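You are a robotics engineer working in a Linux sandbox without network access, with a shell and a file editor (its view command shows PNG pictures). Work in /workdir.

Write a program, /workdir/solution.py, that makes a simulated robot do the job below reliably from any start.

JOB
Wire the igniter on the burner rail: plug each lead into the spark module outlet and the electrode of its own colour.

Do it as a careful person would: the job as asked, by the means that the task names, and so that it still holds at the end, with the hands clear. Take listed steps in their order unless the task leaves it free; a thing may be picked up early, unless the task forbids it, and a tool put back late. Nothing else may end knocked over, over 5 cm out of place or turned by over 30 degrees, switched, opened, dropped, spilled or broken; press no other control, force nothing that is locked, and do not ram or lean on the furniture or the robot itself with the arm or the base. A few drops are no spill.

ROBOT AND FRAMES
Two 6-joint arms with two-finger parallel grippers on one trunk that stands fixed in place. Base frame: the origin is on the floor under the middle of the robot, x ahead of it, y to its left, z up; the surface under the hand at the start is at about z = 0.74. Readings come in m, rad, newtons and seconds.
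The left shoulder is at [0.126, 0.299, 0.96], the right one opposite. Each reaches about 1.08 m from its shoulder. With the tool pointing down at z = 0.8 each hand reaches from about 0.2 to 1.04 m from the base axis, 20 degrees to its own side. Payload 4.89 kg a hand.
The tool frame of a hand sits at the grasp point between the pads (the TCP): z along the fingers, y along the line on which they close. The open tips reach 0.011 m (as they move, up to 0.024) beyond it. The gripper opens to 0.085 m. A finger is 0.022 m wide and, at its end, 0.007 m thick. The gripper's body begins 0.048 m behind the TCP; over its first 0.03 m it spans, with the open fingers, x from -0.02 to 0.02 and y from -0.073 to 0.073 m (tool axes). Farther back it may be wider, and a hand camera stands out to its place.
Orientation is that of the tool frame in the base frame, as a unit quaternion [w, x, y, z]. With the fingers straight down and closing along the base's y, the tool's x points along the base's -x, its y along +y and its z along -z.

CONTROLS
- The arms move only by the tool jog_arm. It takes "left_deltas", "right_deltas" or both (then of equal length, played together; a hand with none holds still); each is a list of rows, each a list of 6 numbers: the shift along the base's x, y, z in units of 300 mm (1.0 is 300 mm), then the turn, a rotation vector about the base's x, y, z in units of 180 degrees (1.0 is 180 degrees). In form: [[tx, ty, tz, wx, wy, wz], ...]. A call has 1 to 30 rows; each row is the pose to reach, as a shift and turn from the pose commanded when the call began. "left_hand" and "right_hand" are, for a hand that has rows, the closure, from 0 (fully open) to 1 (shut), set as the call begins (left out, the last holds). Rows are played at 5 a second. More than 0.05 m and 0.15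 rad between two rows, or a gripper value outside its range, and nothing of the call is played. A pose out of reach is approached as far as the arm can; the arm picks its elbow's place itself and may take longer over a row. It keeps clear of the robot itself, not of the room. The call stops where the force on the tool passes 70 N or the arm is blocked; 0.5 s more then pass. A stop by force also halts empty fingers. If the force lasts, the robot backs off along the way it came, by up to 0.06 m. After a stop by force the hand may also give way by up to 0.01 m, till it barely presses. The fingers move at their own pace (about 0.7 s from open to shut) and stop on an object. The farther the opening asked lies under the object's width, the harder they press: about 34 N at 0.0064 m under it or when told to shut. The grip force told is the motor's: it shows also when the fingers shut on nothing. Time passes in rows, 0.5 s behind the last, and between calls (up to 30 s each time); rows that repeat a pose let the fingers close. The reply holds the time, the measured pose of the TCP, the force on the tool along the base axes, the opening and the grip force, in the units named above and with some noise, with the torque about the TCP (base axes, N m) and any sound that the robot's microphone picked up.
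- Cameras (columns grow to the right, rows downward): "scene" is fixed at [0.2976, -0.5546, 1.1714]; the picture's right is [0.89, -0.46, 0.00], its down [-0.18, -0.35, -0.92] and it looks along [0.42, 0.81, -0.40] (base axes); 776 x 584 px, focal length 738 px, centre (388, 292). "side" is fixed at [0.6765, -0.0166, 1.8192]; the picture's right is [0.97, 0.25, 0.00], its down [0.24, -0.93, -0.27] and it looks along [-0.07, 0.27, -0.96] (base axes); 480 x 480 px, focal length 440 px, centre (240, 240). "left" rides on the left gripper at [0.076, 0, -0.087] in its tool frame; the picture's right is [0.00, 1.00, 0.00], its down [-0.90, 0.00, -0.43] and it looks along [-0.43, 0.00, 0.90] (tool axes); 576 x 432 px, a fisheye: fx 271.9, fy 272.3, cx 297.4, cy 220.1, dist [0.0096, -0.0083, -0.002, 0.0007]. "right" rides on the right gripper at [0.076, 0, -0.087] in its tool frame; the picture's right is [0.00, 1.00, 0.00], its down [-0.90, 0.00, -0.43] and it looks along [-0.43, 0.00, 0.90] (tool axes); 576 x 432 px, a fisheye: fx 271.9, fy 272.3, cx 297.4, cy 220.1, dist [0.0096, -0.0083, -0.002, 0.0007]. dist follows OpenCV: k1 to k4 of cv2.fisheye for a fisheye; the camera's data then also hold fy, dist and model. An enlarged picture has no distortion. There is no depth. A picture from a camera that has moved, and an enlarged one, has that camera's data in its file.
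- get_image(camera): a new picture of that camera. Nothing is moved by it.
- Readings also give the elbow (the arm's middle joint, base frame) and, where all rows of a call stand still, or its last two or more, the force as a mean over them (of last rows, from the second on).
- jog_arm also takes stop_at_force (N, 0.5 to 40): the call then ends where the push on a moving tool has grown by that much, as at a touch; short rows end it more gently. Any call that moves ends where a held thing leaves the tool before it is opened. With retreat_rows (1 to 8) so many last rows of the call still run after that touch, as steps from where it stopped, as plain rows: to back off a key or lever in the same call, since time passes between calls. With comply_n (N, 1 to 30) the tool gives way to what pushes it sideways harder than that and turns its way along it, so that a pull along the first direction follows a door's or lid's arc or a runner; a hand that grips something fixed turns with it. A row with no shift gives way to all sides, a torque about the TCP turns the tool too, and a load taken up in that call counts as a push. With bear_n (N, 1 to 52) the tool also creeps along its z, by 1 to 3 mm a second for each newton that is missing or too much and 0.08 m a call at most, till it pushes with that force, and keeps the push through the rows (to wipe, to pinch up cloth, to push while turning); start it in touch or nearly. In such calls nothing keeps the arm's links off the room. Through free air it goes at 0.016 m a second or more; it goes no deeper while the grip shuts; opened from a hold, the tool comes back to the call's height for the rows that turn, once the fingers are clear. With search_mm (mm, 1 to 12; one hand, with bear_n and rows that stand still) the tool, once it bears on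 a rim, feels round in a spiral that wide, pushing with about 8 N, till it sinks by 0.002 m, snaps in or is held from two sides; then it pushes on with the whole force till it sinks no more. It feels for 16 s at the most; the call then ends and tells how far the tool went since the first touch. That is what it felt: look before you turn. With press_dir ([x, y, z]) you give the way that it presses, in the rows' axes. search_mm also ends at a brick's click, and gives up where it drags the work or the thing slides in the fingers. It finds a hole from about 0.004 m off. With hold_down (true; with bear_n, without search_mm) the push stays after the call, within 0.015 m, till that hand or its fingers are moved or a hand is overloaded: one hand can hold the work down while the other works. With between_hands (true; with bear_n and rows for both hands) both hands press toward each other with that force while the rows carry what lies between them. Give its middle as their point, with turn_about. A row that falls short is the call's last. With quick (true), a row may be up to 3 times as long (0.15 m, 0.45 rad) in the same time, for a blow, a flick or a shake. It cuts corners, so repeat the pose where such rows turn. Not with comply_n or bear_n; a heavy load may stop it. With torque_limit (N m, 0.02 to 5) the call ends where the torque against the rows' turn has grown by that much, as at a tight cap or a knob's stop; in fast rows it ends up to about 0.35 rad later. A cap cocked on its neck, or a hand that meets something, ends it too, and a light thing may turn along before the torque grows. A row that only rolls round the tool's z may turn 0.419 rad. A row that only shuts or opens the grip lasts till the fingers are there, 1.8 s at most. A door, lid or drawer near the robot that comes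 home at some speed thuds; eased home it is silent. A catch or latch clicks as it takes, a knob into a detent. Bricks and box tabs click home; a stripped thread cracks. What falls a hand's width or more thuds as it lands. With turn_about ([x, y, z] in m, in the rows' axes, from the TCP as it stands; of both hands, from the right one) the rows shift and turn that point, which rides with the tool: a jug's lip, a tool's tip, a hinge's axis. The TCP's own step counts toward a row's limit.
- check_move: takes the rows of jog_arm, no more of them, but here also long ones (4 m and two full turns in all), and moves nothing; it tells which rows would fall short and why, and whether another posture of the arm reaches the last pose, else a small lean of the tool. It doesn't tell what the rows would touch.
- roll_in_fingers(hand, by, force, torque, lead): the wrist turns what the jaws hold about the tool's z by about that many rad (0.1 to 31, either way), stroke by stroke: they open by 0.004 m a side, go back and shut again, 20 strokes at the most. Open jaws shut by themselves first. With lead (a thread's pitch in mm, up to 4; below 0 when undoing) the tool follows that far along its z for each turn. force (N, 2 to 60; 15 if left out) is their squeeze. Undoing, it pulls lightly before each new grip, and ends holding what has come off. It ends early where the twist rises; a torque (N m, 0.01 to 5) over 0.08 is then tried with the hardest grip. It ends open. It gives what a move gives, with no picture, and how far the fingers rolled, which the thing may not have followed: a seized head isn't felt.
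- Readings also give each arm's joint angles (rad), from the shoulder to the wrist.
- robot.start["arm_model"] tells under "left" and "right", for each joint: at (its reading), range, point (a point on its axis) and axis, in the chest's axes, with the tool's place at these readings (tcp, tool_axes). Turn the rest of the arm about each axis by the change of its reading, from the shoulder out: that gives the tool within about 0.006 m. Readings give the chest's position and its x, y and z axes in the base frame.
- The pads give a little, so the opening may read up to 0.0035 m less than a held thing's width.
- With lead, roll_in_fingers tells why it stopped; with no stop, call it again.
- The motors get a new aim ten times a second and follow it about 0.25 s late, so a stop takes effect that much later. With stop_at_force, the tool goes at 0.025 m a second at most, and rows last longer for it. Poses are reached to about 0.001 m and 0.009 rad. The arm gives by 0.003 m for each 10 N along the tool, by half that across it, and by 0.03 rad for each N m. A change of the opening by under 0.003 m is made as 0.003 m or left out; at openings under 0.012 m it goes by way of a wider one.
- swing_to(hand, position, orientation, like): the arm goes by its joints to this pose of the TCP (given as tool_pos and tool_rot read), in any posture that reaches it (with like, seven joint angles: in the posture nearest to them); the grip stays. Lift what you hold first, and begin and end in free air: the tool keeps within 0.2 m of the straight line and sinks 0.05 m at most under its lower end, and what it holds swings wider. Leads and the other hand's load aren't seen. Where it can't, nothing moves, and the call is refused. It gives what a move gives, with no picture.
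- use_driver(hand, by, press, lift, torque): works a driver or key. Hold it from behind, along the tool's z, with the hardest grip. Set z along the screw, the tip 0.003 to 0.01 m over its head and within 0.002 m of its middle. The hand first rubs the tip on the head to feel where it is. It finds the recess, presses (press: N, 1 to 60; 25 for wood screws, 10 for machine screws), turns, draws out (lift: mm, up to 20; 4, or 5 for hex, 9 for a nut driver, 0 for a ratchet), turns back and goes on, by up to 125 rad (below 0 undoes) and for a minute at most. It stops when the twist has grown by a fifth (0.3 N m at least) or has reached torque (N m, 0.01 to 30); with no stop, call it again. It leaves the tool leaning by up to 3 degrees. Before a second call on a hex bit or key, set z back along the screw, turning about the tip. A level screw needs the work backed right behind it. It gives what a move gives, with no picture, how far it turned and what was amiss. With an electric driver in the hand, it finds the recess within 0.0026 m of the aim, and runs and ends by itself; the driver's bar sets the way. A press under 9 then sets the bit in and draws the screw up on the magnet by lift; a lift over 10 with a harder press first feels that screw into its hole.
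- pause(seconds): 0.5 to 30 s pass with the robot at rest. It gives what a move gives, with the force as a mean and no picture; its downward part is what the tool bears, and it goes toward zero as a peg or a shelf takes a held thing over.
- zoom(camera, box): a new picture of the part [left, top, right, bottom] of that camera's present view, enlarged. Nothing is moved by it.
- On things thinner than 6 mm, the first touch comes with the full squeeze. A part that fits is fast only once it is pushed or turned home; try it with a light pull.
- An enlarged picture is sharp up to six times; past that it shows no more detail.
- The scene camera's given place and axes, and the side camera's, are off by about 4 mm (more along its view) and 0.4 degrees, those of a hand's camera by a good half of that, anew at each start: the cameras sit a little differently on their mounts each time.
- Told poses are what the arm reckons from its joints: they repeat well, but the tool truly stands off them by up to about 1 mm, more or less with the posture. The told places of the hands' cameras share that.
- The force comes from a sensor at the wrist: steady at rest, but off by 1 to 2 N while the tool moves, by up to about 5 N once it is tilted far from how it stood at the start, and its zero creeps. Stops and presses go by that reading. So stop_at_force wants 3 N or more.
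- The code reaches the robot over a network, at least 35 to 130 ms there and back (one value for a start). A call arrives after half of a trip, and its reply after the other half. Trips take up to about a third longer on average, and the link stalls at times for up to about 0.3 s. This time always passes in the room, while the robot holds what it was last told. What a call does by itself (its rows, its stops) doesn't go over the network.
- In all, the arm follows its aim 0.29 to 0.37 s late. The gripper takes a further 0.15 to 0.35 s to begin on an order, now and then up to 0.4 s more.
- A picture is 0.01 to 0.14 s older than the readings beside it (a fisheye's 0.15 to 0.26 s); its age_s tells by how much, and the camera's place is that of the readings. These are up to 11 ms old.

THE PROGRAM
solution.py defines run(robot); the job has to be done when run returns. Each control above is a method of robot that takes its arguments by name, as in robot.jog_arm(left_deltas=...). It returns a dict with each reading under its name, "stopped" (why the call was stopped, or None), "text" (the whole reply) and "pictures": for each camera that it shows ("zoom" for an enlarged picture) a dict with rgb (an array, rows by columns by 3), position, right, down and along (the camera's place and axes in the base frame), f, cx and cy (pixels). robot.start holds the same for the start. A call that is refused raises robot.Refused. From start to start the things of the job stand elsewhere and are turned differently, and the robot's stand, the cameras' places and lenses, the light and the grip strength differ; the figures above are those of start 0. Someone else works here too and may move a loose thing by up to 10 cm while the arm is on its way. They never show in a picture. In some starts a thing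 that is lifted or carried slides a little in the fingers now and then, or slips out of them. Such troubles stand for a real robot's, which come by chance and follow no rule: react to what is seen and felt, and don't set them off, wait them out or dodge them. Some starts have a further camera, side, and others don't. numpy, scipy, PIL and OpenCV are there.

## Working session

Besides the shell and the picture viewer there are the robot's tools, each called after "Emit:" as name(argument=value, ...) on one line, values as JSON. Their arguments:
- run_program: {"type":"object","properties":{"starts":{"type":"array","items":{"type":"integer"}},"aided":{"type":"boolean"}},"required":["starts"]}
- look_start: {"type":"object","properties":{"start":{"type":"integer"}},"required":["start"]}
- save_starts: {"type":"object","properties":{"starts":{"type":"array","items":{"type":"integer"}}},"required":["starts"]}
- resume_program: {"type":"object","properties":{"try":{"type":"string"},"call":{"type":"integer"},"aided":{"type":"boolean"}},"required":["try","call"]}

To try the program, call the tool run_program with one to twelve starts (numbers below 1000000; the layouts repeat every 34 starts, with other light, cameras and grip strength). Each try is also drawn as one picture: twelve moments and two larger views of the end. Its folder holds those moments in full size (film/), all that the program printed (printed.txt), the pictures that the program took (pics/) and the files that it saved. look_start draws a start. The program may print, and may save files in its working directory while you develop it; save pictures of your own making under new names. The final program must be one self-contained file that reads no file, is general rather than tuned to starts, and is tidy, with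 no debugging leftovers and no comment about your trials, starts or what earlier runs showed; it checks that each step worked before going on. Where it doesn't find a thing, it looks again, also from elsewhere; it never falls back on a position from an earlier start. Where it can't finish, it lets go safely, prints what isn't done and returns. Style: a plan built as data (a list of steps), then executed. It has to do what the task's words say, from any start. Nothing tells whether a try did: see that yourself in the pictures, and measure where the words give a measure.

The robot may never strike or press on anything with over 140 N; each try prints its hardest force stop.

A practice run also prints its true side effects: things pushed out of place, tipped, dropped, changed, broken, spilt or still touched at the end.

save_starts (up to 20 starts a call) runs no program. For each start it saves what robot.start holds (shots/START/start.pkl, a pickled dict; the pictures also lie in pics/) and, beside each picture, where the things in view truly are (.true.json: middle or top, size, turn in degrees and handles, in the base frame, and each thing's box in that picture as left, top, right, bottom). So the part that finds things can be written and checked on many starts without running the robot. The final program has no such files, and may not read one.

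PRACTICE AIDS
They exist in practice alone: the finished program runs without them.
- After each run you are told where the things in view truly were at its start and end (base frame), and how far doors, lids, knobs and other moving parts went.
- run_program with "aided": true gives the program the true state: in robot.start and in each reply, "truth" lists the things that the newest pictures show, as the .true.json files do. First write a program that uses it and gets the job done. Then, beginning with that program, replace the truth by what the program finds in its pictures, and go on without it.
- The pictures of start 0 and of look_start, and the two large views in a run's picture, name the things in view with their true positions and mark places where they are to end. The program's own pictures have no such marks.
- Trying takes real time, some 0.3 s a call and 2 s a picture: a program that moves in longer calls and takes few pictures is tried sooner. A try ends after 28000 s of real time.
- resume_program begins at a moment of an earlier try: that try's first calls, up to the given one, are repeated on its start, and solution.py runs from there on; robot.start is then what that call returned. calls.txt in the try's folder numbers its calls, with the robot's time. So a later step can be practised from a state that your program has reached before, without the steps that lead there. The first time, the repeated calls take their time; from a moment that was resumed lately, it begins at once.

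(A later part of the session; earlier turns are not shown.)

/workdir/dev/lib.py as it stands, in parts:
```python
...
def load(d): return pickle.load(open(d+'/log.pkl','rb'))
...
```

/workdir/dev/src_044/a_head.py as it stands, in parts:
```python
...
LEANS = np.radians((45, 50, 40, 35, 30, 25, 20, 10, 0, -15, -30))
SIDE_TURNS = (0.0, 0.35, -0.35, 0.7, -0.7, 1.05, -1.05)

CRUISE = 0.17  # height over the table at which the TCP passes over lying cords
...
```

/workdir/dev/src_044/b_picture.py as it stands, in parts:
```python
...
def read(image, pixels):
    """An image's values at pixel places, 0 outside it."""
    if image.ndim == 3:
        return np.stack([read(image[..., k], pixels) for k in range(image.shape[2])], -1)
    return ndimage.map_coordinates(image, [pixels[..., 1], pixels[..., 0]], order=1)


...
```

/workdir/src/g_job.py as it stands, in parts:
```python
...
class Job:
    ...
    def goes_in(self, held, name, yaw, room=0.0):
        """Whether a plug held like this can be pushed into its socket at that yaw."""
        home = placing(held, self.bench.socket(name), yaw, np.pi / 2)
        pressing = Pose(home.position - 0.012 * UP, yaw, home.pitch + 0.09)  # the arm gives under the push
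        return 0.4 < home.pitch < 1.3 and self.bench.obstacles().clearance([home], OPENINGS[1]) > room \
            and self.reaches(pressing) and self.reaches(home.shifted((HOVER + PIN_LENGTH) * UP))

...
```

```bash
cd /workdir && python dev/brief.py 045 | cut -c1-250; grep -n "bear_n" runs/045_start380/dbg.txt | cut -c1-250; grep -n "bear_n" runs/045_start377/dbg.txt | cut -c1-200 | head -8; grep -n -B8 -A3 -m1 "hardest at" runs/045_start380/dbg.txt | cut -c1-250
```

```text
045_start377 | bo@33 ok nosnap | be@92 nosnap nosnap p34 nosnap nosnap ok nosnap | yo@193 ok nosnap | ye@266 ok nosnap | ro@331 ok nosnap | re@398 ok nosnap | go@469 ok nosnap | ge@540 ok nosnap REV END  638.3 
045_start380 | bo@36 ok nosnap | be@96 ok nosnap | yo@168 ok nosnap | ye@239 ok nosnap | ro@309 ok nosnap | re@379 ok nosnap | go@450 ok nosnap | ge@522 ok nosnap REV END  621.3 
52:  79.9     jog#40 [0.6609, 0.268, 0.8159] F [-1.1, -1.0, 3.8] gap 0.0127 27.7 {'bear_n': 25} sank: [-0.0005, -0.0002, -0.0143] | heard: snap | STOP row 11 (left hand): it sank and bears again, or is held from two sides
57:  86.4     jog#44 [0.6609, 0.2686, 0.8164] F [-3.2, 0.2, 24.2] gap 0.0127 27.5 {'bear_n': 25} 
100: 152.2     jog#73 [0.7435, 0.1797, 0.8168] F [-2.2, -1.7, 3.8] gap 0.0127 27.8 {'bear_n': 25} sank: [-0.0014, 0.0003, -0.0157] | heard: snap | STOP row 11 (left hand): it sank and bears again, or is held from two sides
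105: 159.1     jog#77 [0.7436, 0.1799, 0.8173] F [-4.2, 0.9, 25.4] gap 0.0127 27.5 {'bear_n': 25} 
147: 223.1     jog#105 [0.6644, 0.2345, 0.8147] F [-1.7, -1.9, 4.4] gap 0.0127 27.6 {'bear_n': 25} sank: [-0.0006, 0.0, -0.0117] | heard: snap | STOP row 11 (left hand): it sank and bears again, or is held from two sides
152: 229.7     jog#109 [0.6645, 0.2347, 0.8163] F [-2.5, -0.6, 23.7] gap 0.0127 28.2 {'bear_n': 25} 
196: 292.2     jog#139 [0.7266, 0.3309, 0.8181] F [-1.9, -0.7, 4.5] gap 0.0127 28.2 {'bear_n': 25} sank: [-0.0021, 0.0007, -0.0137] | heard: snap | STOP row 11 (left hand): it sank and bears again, or is held from two sides
201: 299.3     jog#143 [0.7267, 0.3311, 0.8193] F [-4.5, -0.5, 24.5] gap 0.0127 28.0 {'bear_n': 25} 
244: 363.0     jog#172 [0.6569, 0.3024, 0.8123] F [-3.5, -1.8, 4.4] gap 0.0127 27.9 {'bear_n': 25} sank: [-0.0015, 0.0001, -0.0142] | heard: snap | STOP row 11 (left hand): it sank and bears again, or is held from two sides
249: 369.7     jog#176 [0.6559, 0.3022, 0.8136] F [-5.0, 0.5, 24.6] gap 0.0127 27.7 {'bear_n': 25} 
292: 433.9     jog#205 [0.7199, 0.4065, 0.8182] F [-0.1, -0.8, 3.0] gap 0.0127 28.1 {'bear_n': 25} sank: [-0.0006, -0.0006, -0.0111] | heard: snap | STOP row 11 (left hand): it sank and bears again, or is held from two sides
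297: 440.2     jog#209 [0.719, 0.4066, 0.8192] F [-2.6, -0.9, 25.2] gap 0.0127 27.6 {'bear_n': 25} 
340: 507.4     jog#238 [0.6529, 0.3361, 0.8091] F [5.7, -3.4, -1.0] gap 0.0127 27.8 {'bear_n': 25} sank: [-0.0009, -0.0003, -0.0137] | heard: snap | stops so far: 1, the hardest at 70 N | STOP row 11 (left hand): the force on the tool passed its limi
345: 514.5     jog#242 [0.6523, 0.3362, 0.8096] F [-5.6, 0.3, 24.8] gap 0.0127 28.0 {'bear_n': 25} stops so far: 1, the hardest at 70 N
390: 573.4     jog#270 [0.7376, 0.2557, 0.8201] F [-0.7, -1.0, 5.2] gap 0.0127 28.1 {'bear_n': 25} sank: [0.0002, -0.0002, -0.0102] | heard: snap | stops so far: 1, the hardest at 70 N | STOP row 11 (left hand): it sank and bears again, or is held fr
395: 580.0     jog#274 [0.7373, 0.2555, 0.8211] F [-4.6, -0.2, 25.8] gap 0.0127 28.1 {'bear_n': 25} stops so far: 1, the hardest at 70 N
49:  76.6     jog#37 [0.6261, 0.3782, 0.8156] F [1.4, -1.6, 1.0] gap 0.0129 26.4 {'bear_n': 25} sank: [-0.0019, -0.0003, -0.0167] | heard: snap | STOP row 11 (left hand): it sank and bears again, or i
54:  83.3     jog#41 [0.626, 0.3783, 0.8163] F [-0.3, -1.9, 24.9] gap 0.0129 25.6 {'bear_n': 25} 
97: 144.6     jog#70 [0.7017, 0.2819, 0.8218] F [-1.9, -1.8, 3.8] gap 0.0129 26.2 {'bear_n': 25} sank: [-0.0019, -0.0002, -0.0106] | STOP row 11 (left hand): it sank and bears again, or is held from t
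102: 151.1     jog#74 [0.7017, 0.2819, 0.8226] F [-1.4, -1.6, 24.8] gap 0.0129 25.8 {'bear_n': 25} 
106: 156.5     jog#78 [0.7023, 0.2818, 0.8167] F [-0.5, -2.6, 34.6] gap 0.0129 26.4 {'bear_n': 34} 
116: 168.2     jog#86 [0.7008, 0.2823, 0.8165] F [1.0, -1.1, 3.2] gap 0.0129 25.5 {'bear_n': 25} sank: [-0.0008, 0.0, -0.0078] | STOP row 11 (left hand): it sank and bears again, or is held from two s
121: 174.5     jog#90 [0.7004, 0.2827, 0.8163] F [-1.4, -1.1, 23.3] gap 0.0129 26.0 {'bear_n': 25} heard: snap
128: 183.7     jog#97 [0.701, 0.2822, 0.8165] F [-1.6, -0.9, 24.0] gap 0.0129 25.6 {'bear_n': 25} 
332- 497.9    holes [3]
333- 497.9    shifted_rail [pic48, Rail([0.7431, 0.2951, 0.7935] 6.3)] -> Rail([0.7438, 0.2949, 0.7935] 6.3) 
334- 497.9    aim  -> [0.6736, 0.3385, 0.7935] 
335- 497.9 > check_hold [green] call 234
336- 497.9    fit_plug [[pic49], green] -> [Plug(c=[0.6732, 0.3392, 0.8805] yaw=54 rise=89.5), [1.0]] ERR [-0.8, 0.2, 1.5] rise_true 89
337- 497.9    hold bite 6.0 -> 5.7 lean 20 -> 20 along 2.0
338- 499.2     jog#236 [0.6541, 0.3356, 0.89] F [-2.8, -1.1, 2.8] gap 0.0127 27.7 {'stop_at_force': 8} 
339- 502.2     jog#237 [0.6533, 0.3359, 0.832] F [-3.0, -1.8, 3.0] gap 0.0127 27.8 {'stop_at_force': 5} 
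340: 507.4     jog#238 [0.6529, 0.3361, 0.8091] F [5.7, -3.4, -1.0] gap 0.0127 27.8 {'bear_n': 25} sank: [-0.0009, -0.0003, -0.0137] | heard: snap | stops so far: 1, the hardest at 70 N | STOP row 11 (left hand): the force on the tool passed its limi
341- 507.4 > push_home [Pose([0.6529, 0.3361, 0.8111] 6 70)] call 238
342- 509.1     jog#239 [0.6524, 0.336, 0.8092] F [-3.2, -1.7, 2.8] gap 0.0216 0.1 {} stops so far: 1, the hardest at 70 N
343- 510.2     jog#240 [0.653, 0.3363, 0.8102] F [-2.4, -1.3, 2.8] gap 0.0216 0.1 {} stops so far: 1, the hardest at 70 N
```

```bash
cd /workdir && grep -l "hardest at" runs/*/dbg.txt; cat > dev/t_pitch.py <<'E'
import glob,re,sys,collections,numpy as np
S=collections.defaultdict(list)
for d in sorted(glob.glob('runs/0[2-9]*_start*/dbg.txt')):
    lean=None
    for l in open(d):
        m=re.search(r'> plug_in \[\[(\w+), (\w+)',l)
        if m: cur=m[2][0]
        m=re.search(r'lean -?\d+ -> (-?\d+) along',l)
        if m: lean=int(m[1])
        m=re.search(r'jog#(\d+) (\[.*?\]) F (\[.*?\]).*sank',l)
        if m and lean is not None and lean<33:
            print(d.split('/')[1],m[1],cur,lean,m[2],m[3],'snap' in l,'70N' if 'passed its limit' in l else '')
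E
python dev/t_pitch.py | sort -k4,4n | head -60
```

```text
runs/044_start380/dbg.txt
runs/045_start380/dbg.txt
041_start334 405 o 18 [0.5999, 0.395, 0.8124] [-3.0, -0.2, 1.7] True 
020_start312 197 o 19 [0.6517, 0.3363, 0.8137] [-0.1, -0.3, 4.2] True 
045_start377 256 o 19 [0.6248, 0.4464, 0.8084] [1.8, -4.6, 3.5] True 
025_start312 215 o 20 [0.6531, 0.3363, 0.8135] [-0.7, -1.4, 3.7] True 
033_start312 219 o 20 [0.6531, 0.336, 0.8143] [-1.3, -1.5, 3.4] True 
042_start367 228 o 20 [0.6217, 0.4582, 0.8088] [0.3, 0.6, -2.4] True 
042_start368 217 o 20 [0.6016, 0.3957, 0.812] [0.5, -2.5, 1.9] True 
044_start312 237 o 20 [0.6525, 0.3363, 0.8136] [-0.8, -1.2, 4.0] True 
044_start367 255 o 20 [0.622, 0.4583, 0.8085] [0.6, 1.7, -3.1] True 
044_start368 235 o 20 [0.6018, 0.4033, 0.811] [1.4, -4.6, 2.5] True 
044_start380 295 o 20 [0.652, 0.3358, 0.8087] [-5.1, -1.1, 5.5] True 70N
045_start380 238 o 20 [0.6529, 0.3361, 0.8091] [5.7, -3.4, -1.0] True 70N
041_start333 308 o 22 [0.6224, 0.4582, 0.8148] [3.1, -0.7, 1.9] True 
042_start371 217 o 23 [0.5924, 0.3337, 0.814] [-2.1, 1.6, -0.4] True 
033_start323 875 e 24 [0.7679, 0.1348, 0.8179] [-1.1, 1.1, 0.4] False 
033_start323 881 e 24 [0.7656, 0.1413, 0.811] [-1.1, 1.9, 3.0] False 
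041_start330 217 o 25 [0.6484, 0.3557, 0.8123] [0.9, -0.9, 3.5] True 
044_start371 235 o 25 [0.5925, 0.3335, 0.8146] [-2.6, 0.9, -0.3] True 
044_start377 179 o 25 [0.6259, 0.4124, 0.8129] [2.2, -4.2, 3.1] True 
045_start377 192 o 25 [0.6259, 0.4123, 0.8128] [2.0, -4.3, 2.9] True 
041_start337 216 o 26 [0.593, 0.3341, 0.8127] [3.2, 2.8, 2.0] True 
042_start364 219 o 26 [0.6488, 0.3562, 0.8127] [-0.5, 3.5, 3.0] True 
044_start377 243 o 26 [0.6255, 0.4462, 0.8136] [1.0, -3.7, 3.1] True 
033_start323 233 o 28 [0.6543, 0.3498, 0.8136] [0.3, 0.5, 3.1] True 
020_start312 145 o 29 [0.6567, 0.3025, 0.8164] [-0.3, -0.9, 3.3] True 
025_start199 242 o 29 [0.6568, 0.357, 0.8137] [-0.9, -0.4, 1.4] True 
025_start202 234 o 29 [0.6291, 0.4552, 0.8147] [0.9, 1.0, 4.8] True 
025_start312 157 o 29 [0.6562, 0.3023, 0.8145] [-0.4, -0.2, 4.2] True 
033_start312 160 o 29 [0.6568, 0.3026, 0.816] [0.8, -0.8, 3.9] True 
033_start323 427 o 29 [0.6825, 0.1884, 0.8138] [-0.4, 1.0, 3.2] True 
041_start323 313 o 29 [0.6547, 0.3503, 0.8142] [0.0, 0.6, 2.9] True 
041_start336 263 o 29 [0.6218, 0.38, 0.814] [-0.1, 3.1, 4.8] True 
041_start338 279 o 29 [0.6287, 0.4544, 0.8127] [-4.1, 4.5, 4.8] True 
042_start342 124 o 29 [0.599, 0.3274, 0.8137] [-5.6, 1.6, 3.4] True 
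042_start342 39 o 29 [0.5995, 0.3621, 0.8151] [-5.0, 2.3, 3.8] True 
042_start357 236 o 29 [0.6534, 0.3495, 0.8139] [3.7, 0.3, -0.9] True 
042_start370 233 o 29 [0.6227, 0.38, 0.8155] [-1.9, -2.1, 2.5] True 
042_start372 236 o 29 [0.6289, 0.4542, 0.815] [3.7, -4.3, -0.2] True 
044_start312 171 o 29 [0.6569, 0.3025, 0.8169] [1.0, -0.4, 3.4] True 
044_start342 129 o 29 [0.5989, 0.3278, 0.8145] [-3.7, 2.4, 4.8] True 
044_start342 39 o 29 [0.5996, 0.3618, 0.8145] [-3.9, 0.9, 4.4] True 
044_start381 234 o 29 [0.624, 0.3768, 0.8154] [3.5, -7.2, 2.7] True 
025_start30 234 o 30 [0.6235, 0.3794, 0.8154] [4.7, -0.3, 1.8] True 
033_start323 730 e 30 [0.7233, 0.3581, 0.8074] [-1.1, 1.4, 4.4] False 
033_start323 737 e 30 [0.7265, 0.3588, 0.8074] [-1.1, 2.1, 4.8] False 
041_start335 39 o 30 [0.6505, 0.2891, 0.813] [-0.3, 1.9, 9.9] True 
042_start369 248 o 30 [0.6579, 0.3567, 0.8144] [1.0, -1.1, 4.0] True 
045_start380 172 o 30 [0.6569, 0.3024, 0.8123] [-3.5, -1.8, 4.4] True 
044_start380 230 o 31 [0.6567, 0.3023, 0.8117] [-2.8, -1.5, 3.7] True 
044_start312 104 o 32 [0.6643, 0.2349, 0.8177] [-0.5, -0.3, 3.1] True 
```

```bash
cd /workdir && grep -E "choose_grasp|> (connect|take|pinch)" runs/045_start380/dbg.txt | sed -n 28,40p | cut -c1-220; ls runs/045_start380/film; grep "END" runs/045_start380/dbg.txt | cut -c1-300
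```

```text
 392.0    choose_grasp [Plug(c=[0.6987, 0.0476, 0.7534] yaw=81 rise=9.5), [red, electrode]] -> Grasp(yaw=81 lean=45 d=0.0070 o=0.030) 
 397.9    choose_grasp [Plug(c=[0.6983, 0.0478, 0.7528] yaw=81 rise=9.6), [red, electrode]] -> Grasp(yaw=81 lean=45 d=0.0070 o=0.030) 
 397.9 > pinch [Plug(c=[0.6983, 0.0478, 0.7528] yaw=81 rise=9.6), Grasp(yaw=81 lean=45 d=0.0070 o=0.030), 0.013] call 190
 450.1 > connect [green, outlet] call 214
 450.1 > take [[green, outlet]] call 214
 461.4    choose_grasp [Plug(c=[0.707, -0.0649, 0.7495] yaw=1 rise=1.3), [green, outlet]] -> Grasp(yaw=6 lean=20 d=0.0050 o=0.030) 
 468.4    choose_grasp [Plug(c=[0.707, -0.0641, 0.7509] yaw=0 rise=0.2), [green, outlet]] -> Grasp(yaw=10 lean=20 d=0.0060 o=0.030) 
 468.4 > pinch [Plug(c=[0.707, -0.0641, 0.7509] yaw=0 rise=0.2), Grasp(yaw=10 lean=20 d=0.0060 o=0.030), 0.013] call 223
 522.9 > connect [green, electrode] call 246
 522.9 > take [[green, electrode]] call 246
 537.0    choose_grasp [Plug(c=[0.7053, 0.0702, 0.7539] yaw=84 rise=19.0), [green, electrode] -> Grasp(yaw=84 lean=50 d=0.0070 o=0.030) 
 544.1    choose_grasp [Plug(c=[0.7056, 0.0701, 0.7543] yaw=84 rise=19.1), [green, electrode] -> Grasp(yaw=84 lean=50 d=0.0070 o=0.030) 
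 544.1 > pinch [Plug(c=[0.7056, 0.0701, 0.7543] yaw=84 rise=19.1), Grasp(yaw=84 lean=50 d=0.0070 o=0.030), 0.013] call 255
00_0s.png
01_31s.png
02_53s.png
03_86s.png
04_120s.png
05_161s.png
06_214s.png
07_267s.png
08_334s.png
09_413s.png
10_510s.png
11_621s.png
 621.3 END table [[0.46, -0.3221], [1.024, 0.892]] trays [([0.8062, 0.6099, 0.741], 1), ([0.7805, -0.031, 0.741], 90)] order ['blue', 'yellow', 'red', 'green'] sockets {('red', 'outlet'): [0.6766, 0.3049, 0.7935], ('green', 'outlet'): [0.6729, 0.3387, 0.7935], ('blue', 'outlet'): [0.6803, 0.2711, 0.
```

View /workdir/runs/045_start380/film/10_510s.png

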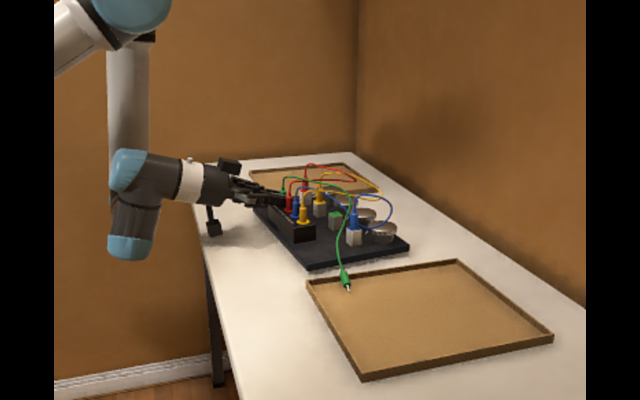

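```bash
cd /workdir && python - <<'E'
p='src/g_job.py'; s=open(p).read()
old='return 0.4 < home.pitch < 1.3 and self.bench'
new='return 0.4 < home.pitch < PUSH_PITCH and self.bench'
assert old in s; s=s.replace(old,new); open(p,'w').write(s)
p='src/a_head.py'; s=open(p).read()
old='SIDE_TURNS = (0.0, 0.35, -0.35, 0.7, -0.7, 1.05, -1.05)\n'
new=old+'PUSH_PITCH = 1.18  # greatest pitch at which the camera stays off the table while a plug is pushed in\n'
assert old in s; s=s.replace(old,new); open(p,'w').write(s)
E
./build.sh; awk 'length>120' src/*.py
```

```text
1453 solution.py
```

Emit:
run_program(starts=[380,377,367,368,371,312], aided=true)

```text
start 380: the program ran to its end; ended at 1587 s after 718 calls; force stops 0; side effects: none; picture: runs/046_start380/film.png
truly, at the start (base frame, m): yellow igniter lead middle [0.84, 0.666, 0.746]; yellow plug middle [0.734, 0.688, 0.75], turned -89.0 degrees; yellow plug middle [0.734, 0.64, 0.75], turned -89.0 degrees; blue igniter lead middle [0.842, 0.55, 0.746]; blue plug middle [0.735, 0.572, 0.75], turned -89.0 degrees; blue plug middle [0.736, 0.524, 0.75], turned -89.0 degrees; red igniter lead middle [0.815, 0.028, 0.746]; red plug middle [0.708, 0.051, 0.75], turned -90.0 degrees; red plug middle [0.708, 0.004, 0.75], turned -90.0 degrees; green igniter lead middle [0.814, -0.089, 0.746]; green plug middle [0.708, -0.064, 0.75], turned -90.0 degrees; green plug middle [0.708, -0.113, 0.75], turned -90.0 degrees; second lead tray middle [0.782, -0.031, 0.747], turned -90.0 degrees
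truly, at the end (base frame, m): yellow igniter lead middle [0.773, 0.267, 0.815]; yellow plug middle [0.747, 0.333, 0.803], turned -78.0 degrees; yellow plug middle [0.685, 0.237, 0.803], turned -84.0 degrees; blue igniter lead middle [0.766, 0.203, 0.818]; blue plug middle [0.764, 0.182, 0.803], turned -89.0 degrees; blue plug middle [0.681, 0.271, 0.803], turned -90.0 degrees; red igniter lead middle [0.757, 0.337, 0.838]; red plug middle [0.678, 0.305, 0.803], turned -83.0 degrees; red plug middle [0.739, 0.409, 0.803], turned -60.0 degrees; green igniter lead middle [0.752, 0.324, 0.87]; green plug middle [0.755, 0.258, 0.803], turned -89.0 degrees; green plug middle [0.674, 0.338, 0.803], turned -23.0 degrees; burner rail middle [0.744, 0.295, 0.766], turned -84.0 degrees
green outlet: no view of the place is in reach
green electrode: no view of the place is in reach
green outlet: no view of the place is in reach
All four leads are plugged in at both ends.

start 377: the program ran to its end; ended at 606 s after 290 calls; force stops 0; side effects: none; picture: runs/046_start377/film.png
truly, at the start (base frame, m): yellow igniter lead middle [0.823, 0.778, 0.746]; yellow plug middle [0.727, 0.83, 0.75], turned -106.0 degrees; yellow plug middle [0.714, 0.784, 0.75], turned -106.0 degrees; blue igniter lead middle [0.79, 0.667, 0.746]; blue plug middle [0.695, 0.719, 0.75], turned -106.0 degrees; blue plug middle [0.682, 0.673, 0.75], turned -106.0 degrees; red igniter lead middle [0.852, 0.106, 0.746]; red plug middle [0.758, 0.161, 0.75], turned -108.0 degrees; red plug middle [0.744, 0.116, 0.75], turned -108.0 degrees; green igniter lead middle [0.817, -0.004, 0.746]; green plug middle [0.723, 0.051, 0.75], turned -108.0 degrees; green plug middle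 [0.708, 0.005, 0.75], turned -108.0 degrees; burner rail middle [0.713, 0.396, 0.766], turned -89.0 degrees
truly, at the end (base frame, m): yellow igniter lead middle [0.741, 0.371, 0.816]; yellow plug middle [0.719, 0.434, 0.803], turned -105.0 degrees; yellow plug middle [0.648, 0.345, 0.803], turned -93.0 degrees; blue igniter lead middle [0.721, 0.322, 0.808]; blue plug middle [0.721, 0.282, 0.803], turned -115.0 degrees; blue plug middle [0.648, 0.379, 0.803], turned -89.0 degrees; red igniter lead middle [0.732, 0.44, 0.832]; red plug middle [0.647, 0.413, 0.803], turned -95.0 degrees; red plug middle [0.718, 0.51, 0.803], turned -97.0 degrees; green igniter lead middle [0.736, 0.43, 0.863]; green plug middle [0.647, 0.447, 0.803], turned -94.0 degrees; green plug middle [0.72, 0.358, 0.803], turned -77.0 degrees; burner rail middle [0.713, 0.396, 0.766], turned -89.0 degrees
All four leads are plugged in at both ends.

start 367: the program ran to its end; ended at 650 s after 308 calls; force stops 0; side effects: none; picture: runs/046_start367/film.png
truly, at the start (base frame, m): yellow igniter lead middle [0.744, 0.795, 0.746]; yellow plug middle [0.638, 0.821, 0.75], turned -92.0 degrees; yellow plug middle [0.636, 0.774, 0.75], turned -92.0 degrees; blue igniter lead middle [0.74, 0.679, 0.746]; blue plug middle [0.635, 0.706, 0.75], turned -92.0 degrees; blue plug middle [0.633, 0.658, 0.75], turned -92.0 degrees; red igniter lead middle [0.821, 0.12, 0.746]; red plug middle [0.712, 0.107, 0.75], turned -71.0 degrees; red plug middle [0.728, 0.062, 0.75], turned -71.0 degrees; green igniter lead middle [0.859, 0.01, 0.746]; green plug middle [0.751, -0.003, 0.75], turned -71.0 degrees; green plug middle [0.767, -0.048, 0.75], turned -71.0 degrees
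truly, at the end (base frame, m): yellow igniter lead middle [0.734, 0.374, 0.822]; yellow plug middle [0.715, 0.443, 0.803], turned -124.0 degrees; yellow plug middle [0.64, 0.356, 0.803], turned -98.0 degrees; blue igniter lead middle [0.71, 0.334, 0.811]; blue plug middle [0.711, 0.291, 0.803], turned -137.0 degrees; blue plug middle [0.641, 0.39, 0.803], turned -92.0 degrees; red igniter lead middle [0.726, 0.446, 0.836]; red plug middle [0.642, 0.424, 0.803], turned -91.0 degrees; red plug middle [0.717, 0.519, 0.803], turned -119.0 degrees; green igniter lead middle [0.732, 0.441, 0.858]; green plug middle [0.643, 0.458, 0.803], turned -95.0 degrees; green plug middle [0.713, 0.367, 0.803], turned -44.0 degrees; burner rail middle [0.707, 0.405, 0.766], turned -92.0 degrees
All four leads are plugged in at both ends.

start 368: the program ran to its end; ended at 672 s after 308 calls; force stops 0; side effects: none; picture: runs/046_start368/film.png
truly, at the start (base frame, m): yellow igniter lead middle [0.712, 0.748, 0.746]; yellow plug middle [0.603, 0.745, 0.75], turned -75.0 degrees; yellow plug middle [0.615, 0.698, 0.75], turned -75.0 degrees; blue igniter lead middle [0.741, 0.636, 0.746]; blue plug middle [0.632, 0.632, 0.75], turned -75.0 degrees; blue plug middle [0.644, 0.586, 0.75], turned -75.0 degrees; red igniter lead middle [0.806, 0.058, 0.746]; red plug middle [0.698, 0.042, 0.75], turned -69.0 degrees; red plug middle [0.715, -0.003, 0.75], turned -69.0 degrees; green igniter lead middle [0.847, -0.051, 0.746]; green plug middle [0.739, -0.066, 0.75], turned -69.0 degrees; green plug middle [0.756, -0.111, 0.75], turned -69.0 degrees; burner rail middle [0.692, 0.351, 0.766], turned -86.0 degrees; second lead tray middle [0.796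, -0.008, 0.747], turned -69.0 degrees; first lead tray middle [0.695, 0.684, 0.747], turned -75.0 degrees
truly, at the end (base frame, m): yellow igniter lead middle [0.72, 0.322, 0.814]; yellow plug middle [0.696, 0.39, 0.803], turned -125.0 degrees; yellow plug middle [0.631, 0.295, 0.803], turned -85.0 degrees; blue igniter lead middle [0.709, 0.277, 0.808]; blue plug middle [0.708, 0.238, 0.803], turned -89.0 degrees; blue plug middle [0.628, 0.329, 0.803], turned -88.0 degrees; red igniter lead middle [0.706, 0.392, 0.828]; red plug middle [0.626, 0.363, 0.803], turned -83.0 degrees; red plug middle [0.691, 0.465, 0.803], turned -73.0 degrees; green igniter lead middle [0.711, 0.381, 0.873]; green plug middle [0.623, 0.397, 0.803], turned -78.0 degrees; green plug middle [0.702, 0.314, 0.803], turned -74.0 degrees; burner rail middle [0.692, 0.351, 0.766], turned -86.0 degrees
All four leads are plugged in at both ends.

start 371: the program ran to its end; ended at 603 s after 288 calls; force stops 0; side effects: none; picture: runs/046_start371/film.png
truly, at the start (base frame, m): yellow igniter lead middle [0.718, 0.703, 0.746]; yellow plug middle [0.61, 0.717, 0.75], turned -85.0 degrees; yellow plug middle [0.614, 0.669, 0.75], turned -85.0 degrees; blue igniter lead middle [0.728, 0.587, 0.746]; blue plug middle [0.62, 0.601, 0.75], turned -85.0 degrees; blue plug middle [0.625, 0.554, 0.75], turned -85.0 degrees; red igniter lead middle [0.76, -0.008, 0.746]; red plug middle [0.66, 0.036, 0.75], turned -101.0 degrees; red plug middle [0.651, -0.011, 0.75], turned -101.0 degrees; green igniter lead middle [0.737, -0.121, 0.746]; green plug middle [0.638, -0.077, 0.75], turned -101.0 degrees; green plug middle [0.628, -0.125, 0.75], turned -101.0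 degrees; second lead tray middle [0.717, -0.058, 0.747], turned -101.0 degrees; first lead tray middle [0.691, 0.642, 0.747], turned -85.0 degrees; burner rail middle [0.682, 0.288, 0.766], turned -87.0 degrees
truly, at the end (base frame, m): yellow igniter lead middle [0.708, 0.255, 0.819]; yellow plug middle [0.687, 0.327, 0.803], turned -134.0 degrees; yellow plug middle [0.62, 0.233, 0.803], turned -93.0 degrees; blue igniter lead middle [0.694, 0.209, 0.81]; blue plug middle [0.696, 0.175, 0.803], turned -112.0 degrees; blue plug middle [0.618, 0.268, 0.803], turned -95.0 degrees; red igniter lead middle [0.691, 0.359, 0.814]; red plug middle [0.616, 0.301, 0.803], turned -91.0 degrees; red plug middle [0.682, 0.403, 0.803], turned -60.0 degrees; green igniter lead middle [0.704, 0.321, 0.864]; green plug middle [0.614, 0.335, 0.803], turned -95.0 degrees; green plug middle [0.692, 0.251, 0.803], turned -77.0 degrees; burner rail middle [0.682, 0.288, 0.766], turned -87.0 degrees
All four leads are plugged in at both ends.

start 312: the program ran to its end; ended at 1803 s after 833 calls; force stops 0; side effects: none; picture: runs/046_start312/film.png
truly, at the start (base frame, m): yellow igniter lead middle [0.84, 0.666, 0.746]; yellow plug middle [0.734, 0.688, 0.75], turned -89.0 degrees; yellow plug middle [0.734, 0.64, 0.75], turned -89.0 degrees; blue igniter lead middle [0.842, 0.55, 0.746]; blue plug middle [0.735, 0.572, 0.75], turned -89.0 degrees; blue plug middle [0.736, 0.524, 0.75], turned -89.0 degrees; red igniter lead middle [0.815, 0.028, 0.746]; red plug middle [0.708, 0.051, 0.75], turned -90.0 degrees; red plug middle [0.708, 0.004, 0.75], turned -90.0 degrees; green igniter lead middle [0.814, -0.089, 0.746]; green plug middle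 [0.708, -0.064, 0.75], turned -90.0 degrees; green plug middle [0.708, -0.113, 0.75], turned -90.0 degrees; second lead tray middle [0.782, -0.031, 0.747], turned -90.0 degrees
truly, at the end (base frame, m): yellow igniter lead middle [0.773, 0.267, 0.818]; yellow plug middle [0.747, 0.333, 0.803], turned -73.0 degrees; yellow plug middle [0.685, 0.237, 0.803], turned -83.0 degrees; blue igniter lead middle [0.747, 0.192, 0.808]; blue plug middle [0.764, 0.182, 0.803], turned -101.0 degrees; blue plug middle [0.681, 0.271, 0.803], turned -85.0 degrees; red igniter lead middle [0.757, 0.338, 0.838]; red plug middle [0.678, 0.305, 0.803], turned -74.0 degrees; red plug middle [0.739, 0.409, 0.803], turned -51.0 degrees; green igniter lead middle [0.765, 0.329, 0.861]; green plug middle [0.674, 0.338, 0.803], turned -91.0 degrees; green plug middle [0.756, 0.258, 0.803], turned -75.0 degrees; burner rail middle [0.744, 0.295, 0.766], turned -84.0 degrees
green outlet: no view of the place is in reach
green electrode: no view of the place is in reach
green electrode: no view of the place is in reach
All four leads are plugged in at both ends.
```

```bash
cd /workdir && python dev/brief.py 046 | sed 's/ ok nosnap//g' | cut -c1-600; awk '$1>=440' runs/046_start380/dbg.txt | grep -E "> (connect|lay_down|recover|review|take_cord)|TROUBLE|choose_grasp|resting_pose|hold bite" | cut -c1-200 | head -70
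```

```text
046_start312 | bo@35 | be@92 | yo@163 | ye@233 | ro@300 | re@368 | go@439 LAY463 LAY503 LAY544 LAY584 LAY626 LAY666 CORD693 [699 no view of the place is in reach] | ge@699 LAY719 LAY759 LAY800 LAY841 LAY882 LAY922 CORD950 [956 no view of the place is in reach] REV | go@979 LAY1002 LAY1042 LAY1083 LAY1123 LAY1164 LAY1204 CORD1232 LAY1254 | ge@1273 LAY1295 LAY1335 LAY1377 LAY1416 LAY1457 LAY1498 CORD1526 [1532 no view of the place is in reach] REV | go@1554 LAY1577 LAY1617 | ge@1705 REV END 1803.2 
046_start367 | bo@37 nosnap | be@105 | yo@178 | ye@251 | ro@318 nosnap | re@395 | go@466 | ge@540 nosnap REV END  650.0 
046_start368 | bo@33 | be@95 | yo@167 | ye@239 | ro@305 | re@378 | go@452 LAY475 | ge@571 REV END  672.3 
046_start371 | bo@35 | be@92 | yo@160 | ye@231 | ro@299 | re@366 | go@437 | ge@506 REV END  602.7 
046_start377 | bo@33 | be@92 | yo@160 | ye@232 | ro@298 | re@367 | go@440 | ge@509 REV END  606.4 
046_start380 | bo@36 | be@97 | yo@170 | ye@244 | ro@312 | re@380 | go@451 LAY476 LAY516 LAY558 LAY599 LAY641 LAY681 CORD709 [715 no view of the place is in reach] | ge@715 LAY736 LAY776 LAY818 LAY859 LAY901 LAY941 CORD970 [976 no view of the place is in reach] REV | go@999 LAY1022 LAY1063 LAY1105 LAY1146 LAY1188 LAY1229 CORD1257 [1263 no view of the place is in reach] | ge@1263 LAY1285 LAY1325 LAY1366 REV | go@1486 REV END 1587.3 
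      moved 144 1404 second lead tray [  5. -13.   0.   2.]
 451.0 > connect [green, outlet] call 213
 462.3    choose_grasp [Plug(c=[0.7068, -0.0638, 0.7521] yaw=0 rise=1.1), [green, outlet]] -> Grasp(yaw=0 lean=10 d=0.0070 o=0.030) 
 469.5    choose_grasp [Plug(c=[0.7069, -0.0642, 0.7515] yaw=-0 rise=0.2), [green, outlet]] -> Grasp(yaw=-0 lean=10 d=0.0060 o=0.030) 
 476.3 > lay_down [green] call 226
 476.3   ! resting_pose TROUBLE there is no room to lay the plug down
 503.9    choose_grasp [Plug(c=[0.7059, -0.1114, 0.7498] yaw=9 rise=0.7), [green, outlet]] -> Grasp(yaw=9 lean=10 d=0.0050 o=0.030) 
 509.8    choose_grasp [Plug(c=[0.7057, -0.1105, 0.7512] yaw=9 rise=0.0), [green, outlet]] -> Grasp(yaw=9 lean=10 d=0.0060 o=0.030) 
 516.5 > lay_down [green] call 244
 516.5   ! resting_pose TROUBLE there is no room to lay the plug down
 544.7    choose_grasp [Plug(c=[0.7061, -0.0648, 0.7511] yaw=-1 rise=0.8), [green, outlet]] -> Grasp(yaw=-1 lean=10 d=0.0060 o=0.022) 
 552.0    choose_grasp [Plug(c=[0.706, -0.0646, 0.7514] yaw=-1 rise=0.1), [green, outlet]] -> Grasp(yaw=-1 lean=10 d=0.0060 o=0.022) 
 558.6 > lay_down [green] call 262
 558.6   ! resting_pose TROUBLE there is no room to lay the plug down
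 586.1    choose_grasp [Plug(c=[0.7054, -0.1111, 0.7516] yaw=7 rise=1.6), [green, outlet]] -> Grasp(yaw=7 lean=10 d=0.0070 o=0.022) 
 592.3    choose_grasp [Plug(c=[0.7052, -0.1111, 0.7517] yaw=6 rise=0.3), [green, outlet]] -> Grasp(yaw=6 lean=10 d=0.0060 o=0.022) 
 599.4 > lay_down [green] call 280
 599.4   ! resting_pose TROUBLE there is no room to lay the plug down
 627.2    choose_grasp [Plug(c=[0.7058, -0.0649, 0.7508] yaw=-1 rise=1.0), [green, outlet]] -> Grasp(yaw=-1 lean=-15 d=0.0050 o=0.030) 
 634.3    choose_grasp [Plug(c=[0.7059, -0.0648, 0.7509] yaw=-2 rise=-0.3), [green, outlet]] -> Grasp(yaw=-2 lean=-15 d=0.0060 o=0.030) 
 641.1 > lay_down [green] call 298
 641.1   ! resting_pose TROUBLE there is no room to lay the plug down
 668.7    choose_grasp [Plug(c=[0.7049, -0.1112, 0.7506] yaw=5 rise=0.1), [green, outlet]] -> Grasp(yaw=5 lean=-15 d=0.0050 o=0.030) 
 674.6    choose_grasp [Plug(c=[0.7051, -0.111, 0.7509] yaw=4 rise=-0.1), [green, outlet]] -> Grasp(yaw=4 lean=-15 d=0.0060 o=0.030) 
 681.4 > lay_down [green] call 316
 681.4   ! resting_pose TROUBLE there is no room to lay the plug down
 709.4    choose_grasp [Plug(c=[0.705, -0.0652, 0.7518] yaw=-3 rise=0.5), [green, outlet]] -> Grasp(yaw=-3 lean=-30 d=0.0070 o=0.030) 
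 709.4 > take_cord [green, Plug(c=[0.705, -0.0652, 0.7518] yaw=-3 rise=0.5), [Plug(c=[0.7045, -0.112, 0.7492] yaw=15 rise=35.0)]] call 327
 715.7   ! take_cord TROUBLE no view of the place is in reach
 715.7   ! take TROUBLE no view of the place is in reach
 715.7 > recover [green] call 330
 715.7 > connect [green, electrode] call 330
 722.9    choose_grasp [Plug(c=[0.7049, -0.0653, 0.7514] yaw=-3 rise=0.5), [green, electrode] -> Grasp(yaw=-3 lean=10 d=0.0060 o=0.030) 
 729.8    choose_grasp [Plug(c=[0.7051, -0.0654, 0.7513] yaw=-3 rise=0.2), [green, electrode] -> Grasp(yaw=-3 lean=10 d=0.0060 o=0.030) 
 736.3 > lay_down [green] call 343
 736.3   ! resting_pose TROUBLE there is no room to lay the plug down
 763.9    choose_grasp [Plug(c=[0.7046, -0.1111, 0.751] yaw=5 rise=0.8), [green, electrode]] -> Grasp(yaw=5 lean=10 d=0.0060 o=0.030) 
 769.8    choose_grasp [Plug(c=[0.7047, -0.1112, 0.7509] yaw=5 rise=0.2), [green, electrode]] -> Grasp(yaw=5 lean=10 d=0.0060 o=0.030) 
 776.4 > lay_down [green] call 361
 776.4   ! resting_pose TROUBLE there is no room to lay the plug down
 804.6    choose_grasp [Plug(c=[0.7038, -0.0649, 0.7515] yaw=-3 rise=0.4), [green, electrode] -> Grasp(yaw=-3 lean=10 d=0.0060 o=0.022) 
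 811.7    choose_grasp [Plug(c=[0.704, -0.065, 0.7513] yaw=-3 rise=0.3), [green, electrode]] -> Grasp(yaw=-3 lean=10 d=0.0060 o=0.022) 
 818.4 > lay_down [green] call 379
 818.4   ! resting_pose TROUBLE there is no room to lay the plug down
 846.3    choose_grasp [Plug(c=[0.7038, -0.1111, 0.7513] yaw=5 rise=0.9), [green, electrode]] -> Grasp(yaw=5 lean=10 d=0.0060 o=0.022) 
 852.4    choose_grasp [Plug(c=[0.7039, -0.1107, 0.7519] yaw=4 rise=0.2), [green, electrode]] -> Grasp(yaw=4 lean=10 d=0.0070 o=0.022) 
 859.0 > lay_down [green] call 397
 859.0   ! resting_pose TROUBLE there is no room to lay the plug down
 887.0    choose_grasp [Plug(c=[0.7032, -0.0657, 0.7508] yaw=-2 rise=0.4), [green, electrode] -> Grasp(yaw=-2 lean=-15 d=0.0060 o=0.030) 
 894.1    choose_grasp [Plug(c=[0.7034, -0.0656, 0.751] yaw=-3 rise=-0.0), [green, electrode] -> Grasp(yaw=-3 lean=-15 d=0.0060 o=0.030) 
 901.1 > lay_down [green] call 415
 901.1   ! resting_pose TROUBLE there is no room to lay the plug down
 928.8    choose_grasp [Plug(c=[0.7036, -0.1102, 0.7509] yaw=4 rise=0.8), [green, electrode]] -> Grasp(yaw=4 lean=-15 d=0.0060 o=0.030) 
 934.8    choose_grasp [Plug(c=[0.7037, -0.11, 0.7512] yaw=4 rise=0.2), [green, electrode]] -> Grasp(yaw=4 lean=-15 d=0.0060 o=0.030) 
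 941.8 > lay_down [green] call 433
 941.8   ! resting_pose TROUBLE there is no room to lay the plug down
 970.0    choose_grasp [Plug(c=[0.7024, -0.0656, 0.7516] yaw=-3 rise=0.4), [green, electrode] -> Grasp(yaw=-3 lean=-30 d=0.0060 o=0.030) 
 970.0 > take_cord [green, Plug(c=[0.7024, -0.0656, 0.7516] yaw=-3 rise=0.4), [Plug(c=[0.7056, -0.1106, 0.7499] yaw=15 rise=60.0)]] call 444
 976.5   ! take_cord TROUBLE no view of the place is in reach
 976.5   ! take TROUBLE no view of the place is in reach
 976.5 > recover [green] call 447
 976.5 > review [] call 447
 999.1 > connect [green, outlet] call 458
1009.0    choose_grasp [Plug(c=[0.7026, -0.0659, 0.7507] yaw=-2 rise=1.1), [green, outlet]] -> Grasp(yaw=-2 lean=10 d=0.0060 o=0.030) 
1016.1    choose_grasp [Plug(c=[0.7027, -0.0654, 0.7516] yaw=-3 rise=0.2), [green, outlet]] -> Grasp(yaw=-3 lean=10 d=0.0060 o=0.030) 
1022.9 > lay_down [green] call 471
1022.9   ! resting_pose TROUBLE there is no room to lay the plug down
1050.7    choose_grasp [Plug(c=[0.703, -0.1107, 0.7502] yaw=5 rise=2.1), [green, outlet]] -> Grasp(yaw=5 lean=10 d=0.0050 o=0.030) 
1056.8    choose_grasp [Plug(c=[0.703, -0.1101, 0.7513] yaw=4 rise=0.4), [green, outlet]] -> Grasp(yaw=4 lean=10 d=0.0060 o=0.030) 
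1063.6 > lay_down [green] call 489
1063.6   ! resting_pose TROUBLE there is no room to lay the plug down
```

```bash
cd /workdir && ls shots | tr '\n' ' '; echo; ls shots/6 shots/6/pics; cat src/c_rail.py | sed -n 1,40p; grep -n "def find_table" -A28 src/*.py | cut -d- -f3- ; grep -h "END table" runs/0[234]*/dbg.txt | sed -E 's/.*END table (\[\[[^]]*\], \[[^]]*\]\]).*/\1/' | python -c "
import sys,numpy as np
A=np.array([eval(l) for l in sys.stdin if l.startswith('[[')]).reshape(-1,4); print(len(A)); print(np.percentile(A,[0,10,50,90,100],axis=0).round(3))"
```

```text
0 1 10 100 101 102 103 104 105 106 107 108 109 11 110 111 112 113 114 115 116 117 118 119 12 120 121 122 123 124 125 126 127 128 129 13 130 131 132 133 134 135 136 137 138 139 14 140 141 142 143 144 145 146 147 148 149 15 150 151 152 153 154 155 156 157 158 16 17 18 19 2 20 21 22 23 24 25 26 27 28 29 3 30 31 32 33 4 5 57 6 7 8 9 
shots/6:
pics
start.pkl

shots/6/pics:
000_left.json
000_left.png
000_left.true.json
000_right.json
000_right.png
000_right.true.json
000_scene.json
000_scene.png
000_scene.true.json
000_side.json
000_side.png
000_side.true.json
# ---------------------------------------------------------------- finding the rail, table and trays

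@dataclass
class Rail:
    origin: np.ndarray
    yaw: float

    def to_base(self, points):
        return self.origin + np.asarray(points) @ yawed(self.yaw).T

    @property
    def sockets(self):
        return self.to_base(SOCKETS)


def find_rail(picture, z):
    """How many sockets' coloured patches fit the rail's pattern, and the rail's rough pose."""
    step = 0.0015
    points = ground(z, step)
    pixels = picture.project(points)
    patches = []
    for colour in COLOURS:
        mask = ndimage.binary_fill_holes(read(picture.strength(colour), pixels) > 0.22)
        mask = cv2.morphologyEx(mask.astype(np.uint8), cv2.MORPH_OPEN, np.ones((5, 5), np.uint8))
        _, _, stats, middles = cv2.connectedComponentsWithStats(mask)
        for (_, _, width, height, area), (column, row) in zip(stats[1:], middles[1:]):
            if area * step ** 2 > 1.2e-4 and max(width, height) * step < 0.045:
                patches.append(complex(*points[0, 0, :2]) + step * complex(row, column))
    patches, layout = np.array(patches), SOCKETS[:, 0] + 1j * SOCKETS[:, 1]
    best, rail = 0.0, None
    for first, second in permutations(patches, 2):
        for a, b in permutations(layout, 2):
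            if a.imag < b.imag and abs(abs(second - first) - abs(b - a)) < 0.008:
                spin = np.exp(1j * np.angle((second - first) / (b - a)))
                misses = np.abs((first + spin * (layout - a))[:, None] - patches).min(1)
                votes = np.clip(1.2 - misses / 0.01, 0, 1).sum()
                if votes > best:
                    origin = (first + second - spin * (a + b)) / 2
                    best, rail = votes, Rail(np.array([origin.real, origin.imag, z]), float(np.angle(spin)))
    return best, rail
src/c_rail.py:110:def find_table(picture, z):
    """The lowest and the highest corner of as much of the table's top as shows."""
    step = 0.004
    points = ground(z, step)
    rgb = picture.sample(picture.rgb, points)
    top = rgb.max(2)
    grey = (top - rgb.min(2) < 0.2 * top) & (top > 0.5 * np.percentile(picture.rgb.max(2), 95))
    labels, _ = ndimage.label(ndimage.binary_opening(grey, np.ones((5, 5))))
    seen = points[(labels > 0) & (np.bincount(labels.ravel())[labels] * step ** 2 > 0.05)][:, :2]
    return np.percentile(seen, [0.2, 99.8], axis=0) if len(seen) else None


@dataclass
class Tray:
    middle: np.ndarray
    yaw: float
    size: np.ndarray


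def find_trays(picture, z, table):
    """The trays that show whole and near: brown rectangles on the table."""
    step = 0.0015
    points = ground(z + TRAY_RIM, step)
    r, g, b = np.moveaxis(picture.sample(picture.rgb, points), -1, 0)
    brown = (r - b > 0.24 * (r + 12)) & np.all((points[..., :2] > table[0] + 0.006) & (points[..., :2] < table[1]), -1)
    brown = cv2.morphologyEx(brown.astype(np.uint8), cv2.MORPH_CLOSE, np.ones((3, 3), np.uint8))
    brown = cv2.morphologyEx(ndimage.binary_fill_holes(brown).astype(np.uint8), cv2.MORPH_OPEN,
                             cv2.getStructuringElement(cv2.MORPH_ELLIPSE, (13, 13)))
    trays = []
53
[[ 0.312 -0.371  1.02   0.884]
 [ 0.34  -0.322  1.02   0.888]
 [ 0.384 -0.264  1.024  0.94 ]
 [ 0.455 -0.212  1.028  0.992]
 [ 0.472 -0.208  1.032  1.   ]]
```

```bash
cd /workdir && ls dev | tr '\n' ' '; echo; python -c "
import json;d=json.load(open('shots/6/pics/000_scene.true.json'));print(type(d), list(d)[:5] if isinstance(d,dict) else '');T=d['things'] if isinstance(d,dict) else d
for t in T[:16]: print({k:v for k,v in t.items() if k not in('box',)})" | cut -c1-220; sed -n 1,30p src/d_plug.py
```

```text
base.py bite.pkl brief.py c1.py c2.py cam.py exp1.py exp2.py exp3.py exp_tail.py hook.py kin.py lays.py lib.py m1.py mont.py p1.py p2.py p3.py p4.py p5.py probe.py r1.py sh.py src_010 src_011 src_018 src_025 src_033 src_044 sum.sh t.py t_bite.py t_cord.py t_det.py t_dist.py t_edge.py t_hold.py t_hold2.py t_insp.py t_insp2.py t_light.py t_lim.py t_lim2.py t_pitch.py t_plug.py t_press.py t_prof.py t_prof2.py t_rail.py t_reach.py t_rest.py t_rest2.py t_rest3.py t_sank.py t_vox.py t_way.py t_wb.py trim.py v1.py v2.py w1.py 
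<class 'dict'> ['time_s', 'things']
{'name': 'yellow igniter lead', 'centre': [0.84, 0.666, 0.746], 'corners': [[0.91, 0.681, 0.746], [0.757, 0.688, 0.75], [0.757, 0.64, 0.75], [0.91, 0.651, 0.746]], 'top_z': 0.75}
{'name': 'yellow plug', 'centre': [0.734, 0.688, 0.75], 'size': [0.013, 0.013, 0.05], 'yaw': -89.0, 'tilt': 90, 'foot_top_z': [0.744, 0.757]}
{'name': 'yellow plug', 'centre': [0.734, 0.64, 0.75], 'size': [0.013, 0.013, 0.05], 'yaw': -89.0, 'tilt': 90, 'foot_top_z': [0.744, 0.757]}
{'name': 'blue igniter lead', 'centre': [0.842, 0.55, 0.746], 'corners': [[0.904, 0.571, 0.746], [0.758, 0.572, 0.75], [0.759, 0.524, 0.75], [0.908, 0.534, 0.746]], 'top_z': 0.75}
{'name': 'blue plug', 'centre': [0.735, 0.572, 0.75], 'size': [0.013, 0.013, 0.05], 'yaw': -89.0, 'tilt': 90, 'foot_top_z': [0.744, 0.757]}
{'name': 'blue plug', 'centre': [0.736, 0.524, 0.75], 'size': [0.013, 0.013, 0.05], 'yaw': -89.0, 'tilt': 90, 'foot_top_z': [0.744, 0.757]}
{'name': 'red igniter lead', 'centre': [0.815, 0.028, 0.746], 'corners': [[0.885, 0.043, 0.746], [0.731, 0.051, 0.75], [0.731, 0.004, 0.75], [0.883, 0.013, 0.746]], 'top_z': 0.75}
{'name': 'red plug', 'centre': [0.708, 0.051, 0.75], 'size': [0.013, 0.013, 0.05], 'yaw': -90.0, 'tilt': 90, 'foot_top_z': [0.744, 0.757]}
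{'name': 'red plug', 'centre': [0.708, 0.004, 0.75], 'size': [0.013, 0.013, 0.05], 'yaw': -90.0, 'tilt': 90, 'foot_top_z': [0.744, 0.757]}
{'name': 'green igniter lead', 'centre': [0.814, -0.089, 0.746], 'corners': [[0.877, -0.068, 0.746], [0.731, -0.064, 0.75], [0.731, -0.113, 0.75], [0.882, -0.102, 0.746]], 'top_z': 0.75}
{'name': 'green plug', 'centre': [0.708, -0.064, 0.75], 'size': [0.013, 0.013, 0.05], 'yaw': -90.0, 'tilt': 90, 'foot_top_z': [0.744, 0.757]}
{'name': 'green plug', 'centre': [0.708, -0.113, 0.75], 'size': [0.013, 0.013, 0.05], 'yaw': -90.0, 'tilt': 90, 'foot_top_z': [0.744, 0.757]}
{'name': 'second lead tray', 'centre': [0.782, -0.031, 0.747], 'size': [0.24, 0.27, 0.014], 'yaw': -90.0, 'tilt': 0, 'foot_top_z': [0.74, 0.754]}
{'name': 'burner rail', 'centre': [0.744, 0.295, 0.766], 'size': [0.31, 0.2, 0.052], 'yaw': -84.0, 'tilt': 0, 'foot_top_z': [0.74, 0.792]}
{'name': 'first lead tray', 'centre': [0.809, 0.607, 0.747], 'size': [0.24, 0.27, 0.014], 'yaw': -89.0, 'tilt': 0, 'foot_top_z': [0.74, 0.754]}
# ---------------------------------------------------------------- finding plugs

@dataclass(eq=False)
class Plug:
    """The middle of the body's front face, and the direction from the pin to the cord."""
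    front: np.ndarray
    axis: np.ndarray

    def at(self, distance):
        return self.front + np.multiply.outer(distance, self.axis)

    @property
    def yaw(self):
        return np.arctan2(self.axis[1], self.axis[0])

    @property
    def middle(self):
        return self.at(BODY_LENGTH / 2)

    def moved(self, change):
        axis = turn(change[3:]) @ self.axis
        return Plug(self.middle + change[:3] - axis * BODY_LENGTH / 2, axis)


def plug_patches(picture, colour, z):
    """Rays through the near patches of a colour that are as thick as a plug on a table at that height."""
    depth = cv2.distanceTransform((picture.strength(colour) > COLOURED).astype(np.uint8), cv2.DIST_L2, 5)
    rows, columns = np.nonzero(depth > 1.5)
    distance = np.linalg.norm(picture.at_height(np.c_[columns, rows], z) - picture.position, axis=1)
    thick = np.zeros(depth.shape, np.uint8)
```

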